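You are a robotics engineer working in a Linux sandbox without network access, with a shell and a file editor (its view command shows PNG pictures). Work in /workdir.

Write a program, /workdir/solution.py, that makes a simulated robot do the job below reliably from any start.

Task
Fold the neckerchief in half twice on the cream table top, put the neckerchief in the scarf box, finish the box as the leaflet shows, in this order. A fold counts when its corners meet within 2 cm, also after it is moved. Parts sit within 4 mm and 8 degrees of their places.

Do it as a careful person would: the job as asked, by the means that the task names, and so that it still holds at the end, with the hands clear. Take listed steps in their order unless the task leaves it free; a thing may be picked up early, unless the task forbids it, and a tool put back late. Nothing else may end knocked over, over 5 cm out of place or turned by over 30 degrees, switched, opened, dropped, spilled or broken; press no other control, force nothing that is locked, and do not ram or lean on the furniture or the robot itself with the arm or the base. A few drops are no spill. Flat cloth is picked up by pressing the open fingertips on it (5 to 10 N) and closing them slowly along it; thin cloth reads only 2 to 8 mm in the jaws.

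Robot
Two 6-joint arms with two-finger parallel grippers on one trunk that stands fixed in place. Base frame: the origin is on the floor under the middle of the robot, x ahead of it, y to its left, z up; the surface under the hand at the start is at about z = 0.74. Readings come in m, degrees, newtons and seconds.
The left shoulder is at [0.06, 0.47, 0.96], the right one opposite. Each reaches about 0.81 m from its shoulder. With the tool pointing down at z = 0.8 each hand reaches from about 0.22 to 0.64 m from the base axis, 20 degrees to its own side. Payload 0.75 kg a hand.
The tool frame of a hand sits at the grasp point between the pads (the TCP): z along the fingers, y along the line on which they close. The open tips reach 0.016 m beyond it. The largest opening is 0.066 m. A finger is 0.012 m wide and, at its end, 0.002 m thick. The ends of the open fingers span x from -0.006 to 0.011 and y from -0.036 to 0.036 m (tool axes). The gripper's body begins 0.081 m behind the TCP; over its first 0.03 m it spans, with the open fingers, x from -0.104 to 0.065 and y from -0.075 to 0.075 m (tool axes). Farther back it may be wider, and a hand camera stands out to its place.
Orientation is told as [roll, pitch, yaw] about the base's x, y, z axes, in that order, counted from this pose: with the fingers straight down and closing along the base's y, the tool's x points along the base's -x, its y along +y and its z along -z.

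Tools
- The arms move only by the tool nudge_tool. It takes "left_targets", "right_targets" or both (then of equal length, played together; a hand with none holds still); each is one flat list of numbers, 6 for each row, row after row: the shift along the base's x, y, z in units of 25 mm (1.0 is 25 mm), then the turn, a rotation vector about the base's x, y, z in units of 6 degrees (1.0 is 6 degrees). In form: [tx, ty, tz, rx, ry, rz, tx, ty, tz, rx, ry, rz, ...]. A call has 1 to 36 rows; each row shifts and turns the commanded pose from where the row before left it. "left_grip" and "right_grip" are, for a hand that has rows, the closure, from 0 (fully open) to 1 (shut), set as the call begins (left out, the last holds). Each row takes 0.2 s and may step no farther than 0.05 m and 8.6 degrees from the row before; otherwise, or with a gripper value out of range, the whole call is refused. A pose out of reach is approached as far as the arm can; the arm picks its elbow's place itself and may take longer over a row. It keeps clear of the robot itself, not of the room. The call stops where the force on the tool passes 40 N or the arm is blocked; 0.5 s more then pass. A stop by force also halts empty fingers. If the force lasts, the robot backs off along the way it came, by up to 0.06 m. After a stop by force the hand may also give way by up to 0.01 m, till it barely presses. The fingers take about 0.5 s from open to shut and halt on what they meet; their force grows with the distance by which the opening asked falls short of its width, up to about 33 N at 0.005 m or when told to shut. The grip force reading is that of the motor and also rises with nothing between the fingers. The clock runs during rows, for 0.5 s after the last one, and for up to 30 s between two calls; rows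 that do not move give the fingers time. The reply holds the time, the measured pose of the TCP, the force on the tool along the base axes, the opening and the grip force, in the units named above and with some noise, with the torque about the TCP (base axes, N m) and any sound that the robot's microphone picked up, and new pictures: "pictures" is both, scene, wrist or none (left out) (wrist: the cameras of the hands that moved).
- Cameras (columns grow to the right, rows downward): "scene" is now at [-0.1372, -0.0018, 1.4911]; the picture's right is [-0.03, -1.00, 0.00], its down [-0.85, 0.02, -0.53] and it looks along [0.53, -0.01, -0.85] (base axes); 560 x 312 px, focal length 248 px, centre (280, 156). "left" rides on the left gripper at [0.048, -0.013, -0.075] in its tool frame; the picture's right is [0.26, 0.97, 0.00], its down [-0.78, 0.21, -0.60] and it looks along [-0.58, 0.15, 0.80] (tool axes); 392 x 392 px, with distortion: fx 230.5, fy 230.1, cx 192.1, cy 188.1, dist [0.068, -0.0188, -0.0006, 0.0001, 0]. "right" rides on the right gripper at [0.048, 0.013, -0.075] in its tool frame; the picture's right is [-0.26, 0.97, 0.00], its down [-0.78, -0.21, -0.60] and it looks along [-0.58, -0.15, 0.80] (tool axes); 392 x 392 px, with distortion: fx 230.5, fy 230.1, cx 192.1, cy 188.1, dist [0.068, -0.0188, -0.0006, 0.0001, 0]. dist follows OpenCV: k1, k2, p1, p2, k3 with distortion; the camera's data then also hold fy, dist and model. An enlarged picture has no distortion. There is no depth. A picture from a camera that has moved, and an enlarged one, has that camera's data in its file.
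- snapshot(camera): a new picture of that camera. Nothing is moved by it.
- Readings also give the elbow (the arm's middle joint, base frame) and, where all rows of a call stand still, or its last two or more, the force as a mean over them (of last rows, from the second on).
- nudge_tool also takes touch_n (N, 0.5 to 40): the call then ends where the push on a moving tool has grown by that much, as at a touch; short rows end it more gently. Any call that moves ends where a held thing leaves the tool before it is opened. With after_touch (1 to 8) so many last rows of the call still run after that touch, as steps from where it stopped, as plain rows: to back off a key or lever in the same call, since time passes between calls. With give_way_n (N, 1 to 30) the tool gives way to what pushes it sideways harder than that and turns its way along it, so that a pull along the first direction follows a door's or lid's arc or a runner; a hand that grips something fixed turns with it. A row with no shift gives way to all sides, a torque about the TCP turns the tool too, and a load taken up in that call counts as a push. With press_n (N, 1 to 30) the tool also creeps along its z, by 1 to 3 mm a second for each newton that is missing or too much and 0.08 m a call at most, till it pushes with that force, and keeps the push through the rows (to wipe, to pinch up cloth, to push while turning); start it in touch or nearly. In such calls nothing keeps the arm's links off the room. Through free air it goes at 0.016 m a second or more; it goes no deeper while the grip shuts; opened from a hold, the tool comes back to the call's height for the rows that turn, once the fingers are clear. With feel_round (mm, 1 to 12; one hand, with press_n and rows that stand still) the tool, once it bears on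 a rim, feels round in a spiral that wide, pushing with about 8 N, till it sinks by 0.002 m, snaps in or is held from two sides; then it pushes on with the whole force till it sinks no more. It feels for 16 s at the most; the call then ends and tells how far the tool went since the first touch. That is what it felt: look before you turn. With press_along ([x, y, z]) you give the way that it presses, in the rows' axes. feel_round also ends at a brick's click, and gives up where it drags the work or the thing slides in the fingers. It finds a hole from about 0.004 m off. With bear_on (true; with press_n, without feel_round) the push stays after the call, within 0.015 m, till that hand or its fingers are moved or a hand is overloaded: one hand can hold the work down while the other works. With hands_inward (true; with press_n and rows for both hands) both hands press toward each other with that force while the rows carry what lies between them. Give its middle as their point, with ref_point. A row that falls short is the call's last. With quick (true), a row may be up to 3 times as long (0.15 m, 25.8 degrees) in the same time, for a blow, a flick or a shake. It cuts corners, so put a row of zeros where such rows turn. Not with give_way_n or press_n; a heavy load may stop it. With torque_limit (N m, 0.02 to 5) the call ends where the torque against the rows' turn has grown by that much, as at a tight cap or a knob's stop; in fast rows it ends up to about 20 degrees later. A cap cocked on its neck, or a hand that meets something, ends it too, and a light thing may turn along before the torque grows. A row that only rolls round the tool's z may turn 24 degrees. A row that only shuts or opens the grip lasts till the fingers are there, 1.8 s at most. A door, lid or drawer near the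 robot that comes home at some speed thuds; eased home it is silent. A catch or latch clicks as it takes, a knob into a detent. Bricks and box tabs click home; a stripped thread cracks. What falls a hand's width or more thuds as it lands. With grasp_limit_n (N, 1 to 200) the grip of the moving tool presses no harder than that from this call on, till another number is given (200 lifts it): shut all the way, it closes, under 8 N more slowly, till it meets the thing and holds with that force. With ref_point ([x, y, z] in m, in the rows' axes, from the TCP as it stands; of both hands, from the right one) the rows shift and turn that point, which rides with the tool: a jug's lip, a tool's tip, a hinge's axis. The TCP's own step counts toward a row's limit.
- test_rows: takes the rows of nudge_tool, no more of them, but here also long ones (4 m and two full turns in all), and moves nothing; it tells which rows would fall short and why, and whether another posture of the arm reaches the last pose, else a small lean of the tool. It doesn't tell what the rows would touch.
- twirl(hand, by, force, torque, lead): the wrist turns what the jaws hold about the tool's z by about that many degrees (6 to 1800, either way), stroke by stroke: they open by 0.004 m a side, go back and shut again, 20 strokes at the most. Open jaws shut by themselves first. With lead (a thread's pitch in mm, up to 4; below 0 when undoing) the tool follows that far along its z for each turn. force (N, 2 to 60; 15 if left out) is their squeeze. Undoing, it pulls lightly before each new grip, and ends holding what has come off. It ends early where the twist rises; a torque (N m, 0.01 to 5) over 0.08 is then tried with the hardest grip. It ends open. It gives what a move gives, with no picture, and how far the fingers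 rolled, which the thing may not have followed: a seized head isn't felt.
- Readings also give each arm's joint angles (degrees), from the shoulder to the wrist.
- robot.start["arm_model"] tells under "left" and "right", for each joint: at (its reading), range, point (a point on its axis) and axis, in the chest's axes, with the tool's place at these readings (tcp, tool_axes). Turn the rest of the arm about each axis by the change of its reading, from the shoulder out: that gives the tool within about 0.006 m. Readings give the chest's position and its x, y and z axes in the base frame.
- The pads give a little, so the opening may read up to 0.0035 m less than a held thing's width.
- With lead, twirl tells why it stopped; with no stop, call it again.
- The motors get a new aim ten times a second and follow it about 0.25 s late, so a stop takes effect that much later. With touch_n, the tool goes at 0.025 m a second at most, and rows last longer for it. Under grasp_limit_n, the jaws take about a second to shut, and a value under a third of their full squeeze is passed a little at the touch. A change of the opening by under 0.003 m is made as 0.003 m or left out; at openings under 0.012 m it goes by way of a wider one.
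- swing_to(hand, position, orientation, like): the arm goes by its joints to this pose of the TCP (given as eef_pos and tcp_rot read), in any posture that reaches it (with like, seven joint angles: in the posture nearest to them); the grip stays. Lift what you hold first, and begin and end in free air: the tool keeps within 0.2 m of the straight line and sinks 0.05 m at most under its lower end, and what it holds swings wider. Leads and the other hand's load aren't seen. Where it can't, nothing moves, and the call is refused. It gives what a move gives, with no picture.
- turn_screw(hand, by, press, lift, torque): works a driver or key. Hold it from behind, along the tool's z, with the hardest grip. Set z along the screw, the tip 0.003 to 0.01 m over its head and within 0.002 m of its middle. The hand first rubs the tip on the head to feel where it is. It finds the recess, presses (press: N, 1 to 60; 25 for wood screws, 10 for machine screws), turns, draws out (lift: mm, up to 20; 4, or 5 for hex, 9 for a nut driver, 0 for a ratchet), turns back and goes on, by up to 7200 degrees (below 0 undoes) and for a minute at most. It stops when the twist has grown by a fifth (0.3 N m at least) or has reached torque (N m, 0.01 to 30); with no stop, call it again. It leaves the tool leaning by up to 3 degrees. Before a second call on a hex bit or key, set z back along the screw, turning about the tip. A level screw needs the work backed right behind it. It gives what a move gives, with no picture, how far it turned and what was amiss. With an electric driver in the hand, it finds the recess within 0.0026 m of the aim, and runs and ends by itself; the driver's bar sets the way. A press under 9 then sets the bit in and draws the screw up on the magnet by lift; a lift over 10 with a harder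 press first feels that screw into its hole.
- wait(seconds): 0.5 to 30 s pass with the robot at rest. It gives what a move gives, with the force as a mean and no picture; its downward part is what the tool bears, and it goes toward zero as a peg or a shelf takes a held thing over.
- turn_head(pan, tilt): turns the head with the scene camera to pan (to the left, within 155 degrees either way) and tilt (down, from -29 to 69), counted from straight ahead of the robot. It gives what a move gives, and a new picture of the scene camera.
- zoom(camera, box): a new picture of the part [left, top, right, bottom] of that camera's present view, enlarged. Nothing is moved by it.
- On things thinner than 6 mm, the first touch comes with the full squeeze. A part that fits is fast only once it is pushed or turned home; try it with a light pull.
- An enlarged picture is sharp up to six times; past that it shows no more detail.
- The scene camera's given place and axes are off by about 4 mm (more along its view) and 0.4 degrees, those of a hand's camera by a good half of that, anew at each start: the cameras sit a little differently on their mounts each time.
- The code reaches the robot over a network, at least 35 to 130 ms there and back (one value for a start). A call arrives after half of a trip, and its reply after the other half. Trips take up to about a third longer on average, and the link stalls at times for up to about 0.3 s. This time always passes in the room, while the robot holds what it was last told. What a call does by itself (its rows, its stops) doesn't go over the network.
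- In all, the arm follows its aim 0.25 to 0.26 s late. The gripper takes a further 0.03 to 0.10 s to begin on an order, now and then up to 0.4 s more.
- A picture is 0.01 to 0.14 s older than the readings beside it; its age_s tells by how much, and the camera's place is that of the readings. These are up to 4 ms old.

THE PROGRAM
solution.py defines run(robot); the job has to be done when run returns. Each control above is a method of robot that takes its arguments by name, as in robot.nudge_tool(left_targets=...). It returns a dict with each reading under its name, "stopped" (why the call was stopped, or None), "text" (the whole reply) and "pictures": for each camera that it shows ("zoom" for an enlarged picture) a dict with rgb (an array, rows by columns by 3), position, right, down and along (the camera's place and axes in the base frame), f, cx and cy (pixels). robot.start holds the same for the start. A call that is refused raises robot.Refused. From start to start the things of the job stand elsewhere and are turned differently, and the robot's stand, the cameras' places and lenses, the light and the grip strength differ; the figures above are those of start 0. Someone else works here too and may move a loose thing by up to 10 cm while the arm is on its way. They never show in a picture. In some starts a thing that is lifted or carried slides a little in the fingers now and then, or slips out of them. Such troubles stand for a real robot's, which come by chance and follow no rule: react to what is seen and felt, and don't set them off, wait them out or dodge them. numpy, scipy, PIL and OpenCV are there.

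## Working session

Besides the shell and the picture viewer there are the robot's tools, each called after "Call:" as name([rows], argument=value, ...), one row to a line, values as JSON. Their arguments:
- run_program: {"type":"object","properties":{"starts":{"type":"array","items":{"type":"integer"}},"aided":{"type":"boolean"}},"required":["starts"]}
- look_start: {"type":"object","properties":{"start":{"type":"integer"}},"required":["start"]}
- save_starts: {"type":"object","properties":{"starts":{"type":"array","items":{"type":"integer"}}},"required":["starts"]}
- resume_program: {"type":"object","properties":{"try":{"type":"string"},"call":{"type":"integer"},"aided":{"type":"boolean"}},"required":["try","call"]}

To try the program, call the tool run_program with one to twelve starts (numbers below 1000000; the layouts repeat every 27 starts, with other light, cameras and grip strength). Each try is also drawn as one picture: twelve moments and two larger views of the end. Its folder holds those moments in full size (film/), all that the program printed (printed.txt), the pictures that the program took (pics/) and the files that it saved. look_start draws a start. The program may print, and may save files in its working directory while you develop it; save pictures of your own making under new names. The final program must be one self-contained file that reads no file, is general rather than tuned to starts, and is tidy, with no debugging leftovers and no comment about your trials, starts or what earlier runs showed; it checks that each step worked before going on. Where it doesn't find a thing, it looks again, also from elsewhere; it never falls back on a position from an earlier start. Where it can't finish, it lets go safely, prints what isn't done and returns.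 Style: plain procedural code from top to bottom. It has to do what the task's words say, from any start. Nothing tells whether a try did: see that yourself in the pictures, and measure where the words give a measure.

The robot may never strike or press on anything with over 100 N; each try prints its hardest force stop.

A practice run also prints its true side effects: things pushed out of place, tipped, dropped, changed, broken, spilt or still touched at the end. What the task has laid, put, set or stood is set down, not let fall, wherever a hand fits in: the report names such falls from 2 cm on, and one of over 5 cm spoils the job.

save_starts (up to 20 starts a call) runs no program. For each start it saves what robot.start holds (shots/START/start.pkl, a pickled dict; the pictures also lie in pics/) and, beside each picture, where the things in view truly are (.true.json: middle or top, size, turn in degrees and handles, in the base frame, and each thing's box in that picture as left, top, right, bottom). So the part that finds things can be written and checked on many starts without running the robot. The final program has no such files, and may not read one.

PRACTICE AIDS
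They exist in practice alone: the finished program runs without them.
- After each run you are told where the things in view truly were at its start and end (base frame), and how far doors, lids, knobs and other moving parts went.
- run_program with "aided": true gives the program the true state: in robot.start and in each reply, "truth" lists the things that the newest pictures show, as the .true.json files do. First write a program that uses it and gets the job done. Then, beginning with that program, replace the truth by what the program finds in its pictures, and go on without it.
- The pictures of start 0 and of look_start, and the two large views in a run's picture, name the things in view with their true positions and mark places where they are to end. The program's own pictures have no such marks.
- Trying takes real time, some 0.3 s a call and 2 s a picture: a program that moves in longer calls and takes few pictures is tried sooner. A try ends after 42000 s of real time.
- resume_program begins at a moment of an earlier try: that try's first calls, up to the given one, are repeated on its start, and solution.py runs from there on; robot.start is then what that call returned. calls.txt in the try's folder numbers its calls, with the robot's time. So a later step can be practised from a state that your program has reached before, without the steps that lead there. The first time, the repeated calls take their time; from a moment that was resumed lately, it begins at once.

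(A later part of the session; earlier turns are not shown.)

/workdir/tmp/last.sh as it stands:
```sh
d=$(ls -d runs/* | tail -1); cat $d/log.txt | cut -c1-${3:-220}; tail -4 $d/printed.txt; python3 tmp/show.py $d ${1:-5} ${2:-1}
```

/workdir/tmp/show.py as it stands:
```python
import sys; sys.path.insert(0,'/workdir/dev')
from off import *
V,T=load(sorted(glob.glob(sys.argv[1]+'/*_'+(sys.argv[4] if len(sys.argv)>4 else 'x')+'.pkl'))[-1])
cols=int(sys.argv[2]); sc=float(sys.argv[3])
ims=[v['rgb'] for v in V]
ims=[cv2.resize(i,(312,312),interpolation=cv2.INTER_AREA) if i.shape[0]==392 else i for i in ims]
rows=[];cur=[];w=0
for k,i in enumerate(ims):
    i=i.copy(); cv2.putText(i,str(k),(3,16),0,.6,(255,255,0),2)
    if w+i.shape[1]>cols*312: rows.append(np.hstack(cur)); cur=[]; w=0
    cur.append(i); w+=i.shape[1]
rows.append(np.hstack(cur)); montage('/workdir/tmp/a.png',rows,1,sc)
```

Call:
resume_program(try="053_start19", call=175, aided=true)

```text
start 19: the program ran to its end; ended at 369 s after 27 calls; force stops 0; side effects: neckerchief is still touched; picture: runs/056_start19/film.png
truly, at the start (base frame, m): neckerchief middle [0.389, -0.093, 0.758], its own corners [[0.377, -0.002, 0.741], [0.346, -0.112, 0.741], [0.334, -0.251, 0.741], [0.467, -0.023, 0.741]], 25% lying open; cream table top top [0.56, -0.05, 0.74], turned -90.0 degrees; scarf box top [0.359, -0.435, 0.744], turned -90.0 degrees; scarf box lid middle [0.416, 0.382, 0.766], turned -80.0 degrees; scent bottle middle [0.715, 0.47, 0.756], turned -85.0 degrees; cedar block middle [0.382, 0.162, 0.755], turned -165.0 degrees; ring case middle [0.647, 0.144, 0.755], turned 137.0 degrees; guest soap middle [0.582, -0.187, 0.754], turned -100.0 degrees; lip balm middle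 [0.594, -0.357, 0.754], turned -74.0 degrees; scarf box middle [0.39, -0.435, 0.76], turned -90.0 degrees
truly, at the end (base frame, m): neckerchief middle [0.374, -0.034, 0.752], its own corners [[0.226, 0.021, 0.741], [0.335, 0.106, 0.741], [0.461, 0.06, 0.741], [0.283, 0.01, 0.742]], 32% lying open; cream table top top [0.56, -0.05, 0.74], turned -90.0 degrees; scarf box top [0.359, -0.435, 0.744], turned -90.0 degrees; scarf box lid middle [0.416, 0.382, 0.766], turned -80.0 degrees; scent bottle middle [0.715, 0.47, 0.756], turned -85.0 degrees; ring case middle [0.622, 0.473, 0.755], turned -180.0 degrees; guest soap middle [0.601, -0.411, 0.754], turned -90.0 degrees; scarf box middle [0.39, -0.435, 0.76], turned -90.0 degrees
```

```bash
cd /workdir; sh tmp/last.sh 2 1 330
```

```text
322 #175 resumed 175 ['stopped', 'text', 'time_s', 'left_eef_pos', 'left_tcp_rot', 'left_ft_force']
322 #178 middle [ 0.     0.514  0.416 -0.847  2.336]
322 #178 second [(np.float64(1.2241992680855807), {'left': (array([0.296, 0.007]), -182.94695985939535, np.int64(0)), 'right': (array([ 0.464, -0.004]), -2.7439097379392194, np.int64(18))}), (np.float64(1.2241992680855809), {'right': (array([0.296, 0.007]), 177.05304014060468, np.int64(0)), 'left': (array([ 0.464, -0.004]), -2.7
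332 #180 close look left [-4.44   2.129] 0.04
337 #182 !! nudge_tool None ['right hand out of reach, approached as far as the arm can: row 4 (row 4: the arm would meet the other arm; short by 0.006 m and 0.0 degrees)']
338 #182 close look right [-2.729 -0.395] 0.00
338 #183 !! nudge_tool None ['right hand out of reach, approached as far as the arm can: row 1 (row 1: the arm would meet the other arm; short by 0.011 m and 0.0 degrees)']
340 #184 !! nudge_tool None ['right hand out of reach, approached as far as the arm can: row 2 (row 2: the arm would meet the other arm; short by 0.004 m and 0.0 degrees)']
341 #185 !! nudge_tool None ['right hand out of reach, approached as far as the arm can: row 1 (row 1: the arm would meet the other arm; short by 0.003 m and 0.0 degrees)']
342 #186 !! nudge_tool None ['right hand out of reach, approached as far as the arm can: row 2 (row 2: the arm would meet the other arm; short by 0.004 m and 0.0 degrees)']
343 #187 !! nudge_tool None ['right hand out of reach, approached as far as the arm can: row 1 (row 1: the arm would meet the other arm; short by 0.005 m and 0.0 degrees)']
343 #188 !! nudge_tool None ['right hand out of reach, approached as far as the arm can: row 1 (row 1: the arm would meet the other arm; short by 0.003 m and 0.0 degrees)']
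344 #188 near [array([ 1.195, -0.631, 20.502]), array([ 1.073, -2.721, 30.875])]
344 #189 !! nudge_tool None ['right hand out of reach, approached as far as the arm can: row 2 (row 2: the arm would meet the other arm; short by 0.003 m and 0.0 degrees)']
345 #189 down [array([-0.067,  1.218, 10.607]), array([ 1.317, -2.372, 22.294])]
348 #190 pressed [array([ 1.232, -1.767, -0.05 ]), array([5.941, 3.648, 5.39 ])]
357 #194 pinched [('left', array([ 3.945, -2.094, -0.288]), 0.0125), ('right', array([10.115,  5.868,  5.218]), 0.0034)]
359 #197 lifted [0.012, 0.0032]
359 #197 bar 0.17792365298823742 0.1684423820428596
364 #198 hangB [array([0.268, 0.112, 0.95 ]), array([0.444, 0.121, 0.95 ])] [0.012, 0.0032]
364 #199 hangB [0.252 0.12  0.791 0.373 0.115 0.741 0.44  0.062 0.741 0.303 0.106 0.769] 0.11
364 #199 MARK hangB 199
367 #201 laid2 [0.228 0.021 0.741 0.339 0.106 0.741 0.461 0.059 0.741 0.283 0.009 0.742] 0.31
367 #201 laid2 MEET [(56, 3, 0), (112, 3, 1)] max 236
368 #202 EXC Traceback (most recent call last):
  File "solution.py", line 1875, in run
    try: f(V)
         ~^^^
  File "solution.py", line 1885, in run
    ok=second_fold(plan,edge); note('ok',ok)
  File "solution.py", line 1802, in second_fold
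    glide({hand: [shifted(pose(hand), [0, -0.03, 0.004]), shifted(pose(hand), [0, -0.035, 0.07])] for hand in HANDS}, step=0.012)
    ~~~~~^^^^^^^^^^^^^^^^^^^^^^^^^^^^^^^^^^^^^^^^^^^^^^^^^^^^^^^^^^^^^^^^^^^^^^^^^^^^^^^^^^^^^^^^^^^^^^^^^^^^^^^^^^^^^^^^^^^^^^^^
  File "solution.py", line 264, in glide
    raise Trouble(f"the {hand} arm cannot follow its path")
<run_path>.Trouble: the left arm cannot follow its path
```

View /workdir/tmp/a.png

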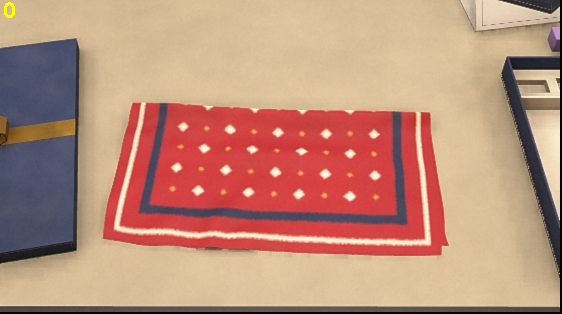

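```bash
cd /workdir; ls; ls dev; wc -l dev/*.py
```

```text
dev
pics
runs
shots
solution.py
start0
tmp
arm.py
base0.py
build.py
ed.py
m_cal.py
m_g.py
m_look.py
m_x.py
off.py
p1_core.py
p2_calib.py
p3_see.py
p4_gifts.py
p5_lid.py
p6_print.py
p7_cloth.py
p7b_fold.py
p8_dev.py
vis.py
x_util.py
   14 dev/arm.py
   38 dev/base0.py
   12 dev/build.py
    8 dev/ed.py
   15 dev/m_cal.py
   12 dev/m_g.py
   16 dev/m_look.py
    7 dev/m_x.py
   43 dev/off.py
  435 dev/p1_core.py
  216 dev/p2_calib.py
  123 dev/p3_see.py
  331 dev/p4_gifts.py
  173 dev/p5_lid.py
  193 dev/p6_print.py
  212 dev/p7_cloth.py
  120 dev/p7b_fold.py
   62 dev/p8_dev.py
   67 dev/vis.py
   13 dev/x_util.py
 2110 total
```

```bash
cd /workdir; cat dev/p1_core.py
```

```text
"""Folds the neckerchief twice, packs it and five small gifts into the scarf box, and puts the lid on.

All lengths are in metres in the base frame and all angles in degrees, joint angles (radians) apart.
"""
import cv2
import numpy as np
from scipy.ndimage import map_coordinates
from scipy.optimize import least_squares
from scipy.spatial import ConvexHull
from scipy.spatial.transform import Rotation

HANDS = ("left", "right")
SIDE = {"left": 1, "right": -1}
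OTHER = {"left": "right", "right": "left"}
JOINTS = [0, 1, 3, 4, 5, 6]                 # the third of the seven readings is no joint
UP = np.array([0.0, 0.0, 1.0])
FINGERS_DOWN = np.diag([-1.0, 1.0, -1.0])
TIP = 0.016                                 # fingertips beyond the TCP
JAWS = 0.066                                # widest opening

W = {}                                      # the robot, its last reply and all that has been measured


class Trouble(Exception):
    """A step that cannot be finished."""


# ---------------------------------------------------------------- geometry

def unit(v):
    v = np.asarray(v, float)
    return v / max(np.linalg.norm(v), 1e-12)


def dist(a, b):
    return float(np.linalg.norm(np.asarray(a, float) - np.asarray(b, float)))


def wrap(angle, period=360.0):
    return (angle + period / 2) % period - period / 2


def heading(angle):
    return np.array([np.cos(np.radians(angle)), np.sin(np.radians(angle))])


def bearing(v):
    return float(np.degrees(np.arctan2(v[1], v[0])))


def turn(rotvec):
    return cv2.Rodrigues(np.asarray(rotvec, float))[0]


def turn_of(matrix):
    return Rotation.from_matrix(matrix).as_rotvec()


def frame(position, rotation=None):
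    T = np.eye(4)
    T[:3, 3] = position
    if rotation is not None:
        T[:3, :3] = rotation
    return T


def apply(T, points):
    return np.asarray(points, float) @ T[:3, :3].T + T[:3, 3]


def shifted(T, by):
    return frame(T[:3, 3] + by, T[:3, :3])


def above(xy, height):
    """The point that lies `height` over the table at xy."""
    return np.array([xy[0], xy[1], W["table"] + height])


def flat_frame(place, height=0.0):
    """The frame of a thing that lies level at place = (x, y, yaw)."""
    return frame(above(place, height), turn(UP * np.radians(place[2])))


def tool_pose(point, yaw, lean=0.0, toward=None, depth=TIP):
    """The TCP pose that has the point `depth` along the fingers at `point`.

    The jaws close across the direction `yaw`; the fingers lean by `lean` toward the direction `toward`.
    """
    axis = np.append(heading((yaw if toward is None else toward) - 90), 0)
    R = turn(axis * np.radians(lean)) @ turn(UP * np.radians(yaw)) @ FINGERS_DOWN
    return frame(np.asarray(point, float) - depth * R[:, 2], R)


def between(A, B, t):
    R = turn(t * turn_of(B[:3, :3] @ A[:3, :3].T)) @ A[:3, :3]
    return frame(A[:3, 3] * (1 - t) + B[:3, 3] * t, R)


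def gap(A, B):
    """The distance and the angle between two poses."""
    return dist(A[:3, 3], B[:3, 3]), float(np.degrees(np.linalg.norm(turn_of(B[:3, :3] @ A[:3, :3].T))))


# ---------------------------------------------------------------- the arms

def load_arms(start):
    chest = np.array(start["chest position"])
    for hand in HANDS:
        model = start["arm_model"][hand]
        W[hand] = {
            "at": np.radians(model["at"])[JOINTS],
            "range": np.radians(model["range"])[JOINTS],
            "axes": np.array([unit(model["axis"][j]) for j in JOINTS]),
            "points": np.array(model["point"])[JOINTS] + chest,
            "tool": frame(model["tcp"] + chest, Rotation.from_matrix(np.array(model["tool_axes"]).T).as_matrix()),
            "offsets": np.zeros(6),         # true joint angles minus their readings
            "base": np.eye(4),              # true place of the whole arm, from its given one
            "mount": np.eye(4),             # true place of the hand's camera, from its given one
        }


def chain(hand, q):
    """The tool pose at the joint angles q, with each joint's axis and a point on it."""
    arm, T, axes, points = W[hand], np.eye(4), [], []
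    for axis, point, angle in zip(arm["axes"], arm["points"], q - arm["at"]):
        axes.append(T[:3, :3] @ axis)
        points.append(apply(T, point))
        R = turn(axis * angle)
        T = T @ frame(point - R @ point, R)
    return T @ arm["tool"], np.array(axes), np.array(points)


def shoulder(hand):
    return W[hand]["points"][1]


def outward(hand, point):
    """The direction from the hand's shoulder to a point."""
    return bearing(np.asarray(point)[:2] - shoulder(hand)[:2])


def solve_arm(hand, goal, seed=None, margin=3.0):
    """True joint angles, elbow up, that give the pose; None if the arm cannot take it."""
    goal = np.linalg.inv(W[hand]["base"]) @ goal
    if seed is None:
        waist = np.radians(outward(hand, goal[:3, 3] - 0.2 * goal[:3, 2])) * W[hand]["axes"][0][2]
        q = np.array([waist, 0.3, 1.4, 0.0, 1.2, 0.0])
        T, axes, _ = chain(hand, q)
        x = turn(np.cross(goal[:3, 2], T[:3, 2])) @ goal[:3, 0]
        q[5] = np.arctan2(np.cross(T[:3, 0], x) @ axes[5], T[:3, 0] @ x)
    else:
        q = np.array(seed)
    for _ in range(40):
        T, axes, points = chain(hand, q)
        error = np.r_[goal[:3, 3] - T[:3, 3], 0.2 * turn_of(goal[:3, :3] @ T[:3, :3].T)]
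        if np.linalg.norm(error) < 2e-5:
            break
        J = np.vstack([np.cross(axes, T[:3, 3] - points).T, 0.2 * axes.T])
        step = np.linalg.solve(J.T @ J + 1e-5 * np.eye(6), J.T @ error)
        q += step * min(1.0, 0.3 / np.abs(step).max())
    else:
        return None
    if seed is None:
        q[5] = wrap(q[5], 2 * np.pi)
    low, high = W[hand]["range"].T
    room = np.radians(margin)
    if (q < low + room).any() or (q > high - room).any():
        return None
    if q[2] < np.radians(20) + room or q[2] > np.radians(155) or q[4] < np.radians(12) or abs(q[3]) > np.radians(100):
        return None                         # stretched, folded up, or close to a wrist flip
    return q


def reaches(hand, *poses, margin=3.0):
    """Whether the arm can pass through these poses, one after the other."""
    q = None
    for T in poses:
        q = solve_arm(hand, T, q, margin)
        if q is None:
            return False
    return True


def read_joints(hand, reply=None):
    return np.radians((reply or W["reply"])[hand + "_joint angles"])[JOINTS]


def read_pose(hand, reply=None):
    reply = reply or W["reply"]
    R = Rotation.from_euler("xyz", reply[hand + "_tcp_rot"], degrees=True).as_matrix()
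    return frame(reply[hand + "_eef_pos"], R @ FINGERS_DOWN)


def correction(hand, q, errors):
    """What takes a pose as read at the joint readings q to the true one."""
    return errors["base"] @ chain(hand, q + errors["offsets"])[0] @ np.linalg.inv(chain(hand, q)[0])


def pose(hand):
    """The true pose of the TCP."""
    return correction(hand, read_joints(hand), W[hand]) @ read_pose(hand)


def tips(hand):
    return apply(pose(hand), [0, 0, TIP])


def opening(hand):
    return W["reply"][hand + "_grip_width"]


# ---------------------------------------------------------------- moving

def nudge(rows, grips=None, **options):
    """One call of nudge_tool. rows: for each hand (n, 6) steps in metres and radians; grips: openings."""
    scale = np.array([1 / 0.025] * 3 + [np.degrees(1) / 6] * 3)
    for hand, steps in rows.items():
        options[hand + "_targets"] = (np.asarray(steps, float) * scale).ravel().tolist()
    for hand, width in (grips or {}).items():
        options[hand + "_grip"] = float(np.clip(1 - width / JAWS, 0, 1))
    W["reply"] = W["robot"].nudge_tool(**options)
    return W["reply"]


def still(hands, count=1, grips=None, **options):
    return nudge({hand: np.zeros((count, 6)) for hand in hands}, grips, **options)


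def play(postures, rest=0, grips=None, **options):
    """Takes the arms through true joint angles, one set a row, and then rests for some rows."""
    rows = {}
    for hand, path in postures.items():
        poses = [chain(hand, q - W[hand]["offsets"])[0] for q in path]
        poses.insert(0, chain(hand, read_joints(hand))[0])
        poses[0][:3, 3] = read_pose(hand)[:3, 3]
        rows[hand] = [np.r_[B[:3, 3] - A[:3, 3], turn_of(B[:3, :3] @ A[:3, :3].T)] for A, B in zip(poses, poses[1:])]
        rows[hand] += [np.zeros(6)] * rest
    count = len(next(iter(rows.values())))
    calls = -(-count // 36)
    for k, part in enumerate(np.array_split(np.arange(count), calls)):
        chosen = {key: value for key, value in options.items() if key != "pictures" or k == calls - 1}
        reply = nudge({hand: [steps[i] for i in part] for hand, steps in rows.items()}, grips, **chosen)
        if reply["stopped"]:
            break
    return reply


def posture(hand):
    return read_joints(hand) + W[hand]["offsets"]


def glide(paths, step=0.03, **options):
    """Moves each hand along straight lines through its list of poses; the hands keep time."""
    now = {hand: pose(hand) for hand in paths}
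    postures = {hand: [posture(hand)] for hand in paths}
    for goals in zip(*paths.values()):
        gaps = [gap(now[hand], goal) for hand, goal in zip(paths, goals)]
        count = int(np.ceil(max(max(d / step, a / 7.0, 0.01) for d, a in gaps)))
        for hand, goal in zip(paths, goals):
            for i in range(1, count + 1):
                q = solve_arm(hand, between(now[hand], goal, i / count), postures[hand][-1], margin=-3.0)
                if q is None:
                    raise Trouble(f"the {hand} arm cannot follow its path")
                postures[hand].append(q)
            now[hand] = goal
    return play({hand: path[1:] for hand, path in postures.items()}, **options)


def swing(goals, step=0.04, **options):
    """Moves the hands by their joints to these poses, never lower on the way than at the lower end."""
    ends = {}
    for hand, goal in goals.items():
        ends[hand] = solve_arm(hand, goal, margin=0.0)
        if ends[hand] is None:
            raise Trouble(f"the {hand} arm cannot reach {np.round(goal[:3, 3], 2)}")
    t = np.linspace(0, 1, 25)[:, None]
    count = 1
    for hand, end in ends.items():
        poses = [chain(hand, q)[0] for q in posture(hand) * (1 - t) + end * t]
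        pace = max(max(d / step, a / 7.5) for d, a in map(gap, poses, poses[1:]))
        count = max(count, int(np.ceil(pace * 24)))
    postures = {}
    for hand, end in ends.items():
        t = np.linspace(0, 1, count + 1)[1:, None]
        floor = min(pose(hand)[2, 3], goals[hand][2, 3])
        postures[hand] = []
        for q in posture(hand) * (1 - t) + end * t:
            T = W[hand]["base"] @ chain(hand, q)[0]
            raised = solve_arm(hand, shifted(T, UP * (floor - T[2, 3])), q, -3.0) if T[2, 3] < floor else None
            postures[hand].append(q if raised is None else raised)
    return play(postures, **options)


def settle(goals, within=0.002, tries=3, **options):
    """Corrects what sag and friction have left between the hands and their goals."""
    for _ in range(tries):
        off = [hand for hand in goals if gap(pose(hand), goals[hand])[0] > within]
        if not off:
            break
        glide({hand: [goals[hand]] for hand in off}, step=0.01, rest=1, **options)


def rest_pose(hand):
    return tool_pose(shoulder(hand) + [0.24, 0.2 * SIDE[hand], 0.06], 0)


def park(*hands, **options):
    """Takes the hands up and out to the sides, where they hide nothing from the head camera."""
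    hands = [hand for hand in hands if gap(pose(hand), rest_pose(hand))[0] > 0.03]
    low = {hand: [shifted(pose(hand), UP * (W["table"] + 0.13 - tips(hand)[2]))]
           for hand in hands if tips(hand)[2] < W["table"] + 0.11}
    low = {hand: path for hand, path in low.items() if reaches(hand, pose(hand), *path, margin=-3.0)}
    if low:
        glide(low)
    if hands:
        swing({hand: rest_pose(hand) for hand in hands}, **options)


# ---------------------------------------------------------------- the cameras

def given_frame(picture):
    axes = np.stack([picture["right"], picture["down"], picture["along"]], 1)
    return frame(picture["position"], Rotation.from_matrix(axes).as_matrix())


def view_of(picture, camera):
    """A picture together with the true place of its camera."""
    view = {"rgb": picture["rgb"], "camera": camera, "given": given_frame(picture), "dist": picture.get("dist"),
            "f": np.array([picture["f"], picture.get("fy", picture["f"])]),
            "centre": np.array([picture["cx"], picture["cy"]])}
    if camera != "scene":
        view["q"] = read_joints(camera)
        view["tool"] = pose(camera)
        view["opening"] = opening(camera)
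    view["T"] = camera_frame(view, W[camera])
    return view


def camera_frame(view, errors):
    T = view["given"] @ errors["mount"]
    return T if view["camera"] == "scene" else correction(view["camera"], view["q"], errors) @ T


def distort(view, xy):
    if view["dist"] is None:
        return xy
    k1, k2, p1, p2, k3 = view["dist"]
    x, y = xy[..., 0], xy[..., 1]
    r = np.minimum(x * x + y * y, 2.5)
    gain = 1 + k1 * r + k2 * r ** 2 + k3 * r ** 3
    return np.stack([x * gain + 2 * p1 * x * y + p2 * (r + 2 * x * x),
                     y * gain + p1 * (r + 2 * y * y) + 2 * p2 * x * y], -1)


def project(view, points, T=None):
    """Pixel coordinates of points; the middle of the first pixel is (0.5, 0.5)."""
    T = view["T"] if T is None else T
    local = (np.asarray(points, float) - T[:3, 3]) @ T[:3, :3]
    return distort(view, local[..., :2] / np.maximum(local[..., 2:], 1e-3)) * view["f"] + view["centre"]


def rays(view, pixels):
    seen = (np.asarray(pixels, float) - view["centre"]) / view["f"]
    xy = seen.copy()
    for _ in range(6):
        xy += seen - distort(view, xy)
    return np.concatenate([xy, np.ones_like(xy[..., :1])], -1) @ view["T"][:3, :3].T


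def on_level(view, pixels, height):
    """Where the rays through these pixels pass at `height` over the table."""
    way, eye = rays(view, pixels), view["T"][:3, 3]
    return eye + way * ((W["table"] + height - eye[2]) / np.minimum(way[..., 2:], -1e-3))


def sample(image, pixels):
    return map_coordinates(image, [pixels[..., 1] - 0.5, pixels[..., 0] - 0.5], order=1, mode="nearest")


def in_picture(view, pixels, border=1):
    rows, columns = view["rgb"].shape[:2]
    return ((pixels > border) & (pixels < np.array([columns, rows]) - border)).all(-1)


def look():
    W["overview"] = view_of(W["robot"].snapshot(camera="scene")["pictures"]["scene"], "scene")
    return W["overview"]


def look_at(points, border=0.02):
    """An enlarged picture from the head camera that shows these points and a border round them."""
    wide = W["overview"]
    points = np.atleast_2d(points)
    pixels = project(wide, np.vstack([points + d for d in np.vstack([np.eye(3), -np.eye(3)]) * border]))
    size = np.array(wide["rgb"].shape[1::-1])
    half = size / 2 * np.clip((np.ptp(pixels, axis=0) / size).max(), 1 / 6, 0.9)
    middle = np.clip((pixels.min(0) + pixels.max(0)) / 2, half, size - half)
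    box = np.round(np.r_[middle - half, middle + half]).astype(int).tolist()
    return view_of(W["robot"].zoom(camera="scene", box=box)["pictures"]["zoom"], "scene")


def hand_view(hand):
    """The picture that came with the last reply, or a new one."""
    pictures = W["reply"]["pictures"]
    return view_of((pictures if hand in pictures else W["robot"].snapshot(camera=hand)["pictures"])[hand], hand)


def plan_of(view, low, high, height, cell):
    """The picture redrawn from above at `height` over the table: rows go with x, columns with y."""
    x, y = np.meshgrid(np.arange(low[0], high[0], cell), np.arange(low[1], high[1], cell), indexing="ij")
    pixels = project(view, np.stack([x, y, np.full_like(x, W["table"] + height)], -1))
    where = (pixels - 0.5).astype(np.float32)
    return cv2.remap(view["rgb"], where[..., 0], where[..., 1], cv2.INTER_LINEAR), in_picture(view, pixels)


def learn_tint(view):
    """Notes the colour of the cream table top in this camera: colours are told relative to it."""
    rgb, seen = plan_of(view, (0.25, -0.6), (0.7, 0.6), 0.0, 0.005)
    colours = rgb[seen].astype(float)
    light = colours[:, 1] > 0.7 * np.percentile(colours[:, 1], 90)
    W[view["camera"]]["tint"] = np.median(colours[light], 0)


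def colour(view, rgb=None, blur=0.8):
    """Redness, blueness and lightness (logarithms; the table top has zero of each)."""
    rgb = cv2.GaussianBlur((view["rgb"] if rgb is None else rgb).astype(np.float32), (0, 0), blur)
    tint = W[view["camera"]]["tint"]
    r, g, b = np.moveaxis(np.log(rgb / tint + 0.04), -1, 0) - np.log(1.04)
    return r - g, b - g, np.maximum(np.maximum(r, g), b)


def navy(view, rgb=None):
    red, blue, light = colour(view, rgb)
    return (blue - red > 0.4) & (red < 0.05) & (blue > 0.25) & (light < -0.1)
```

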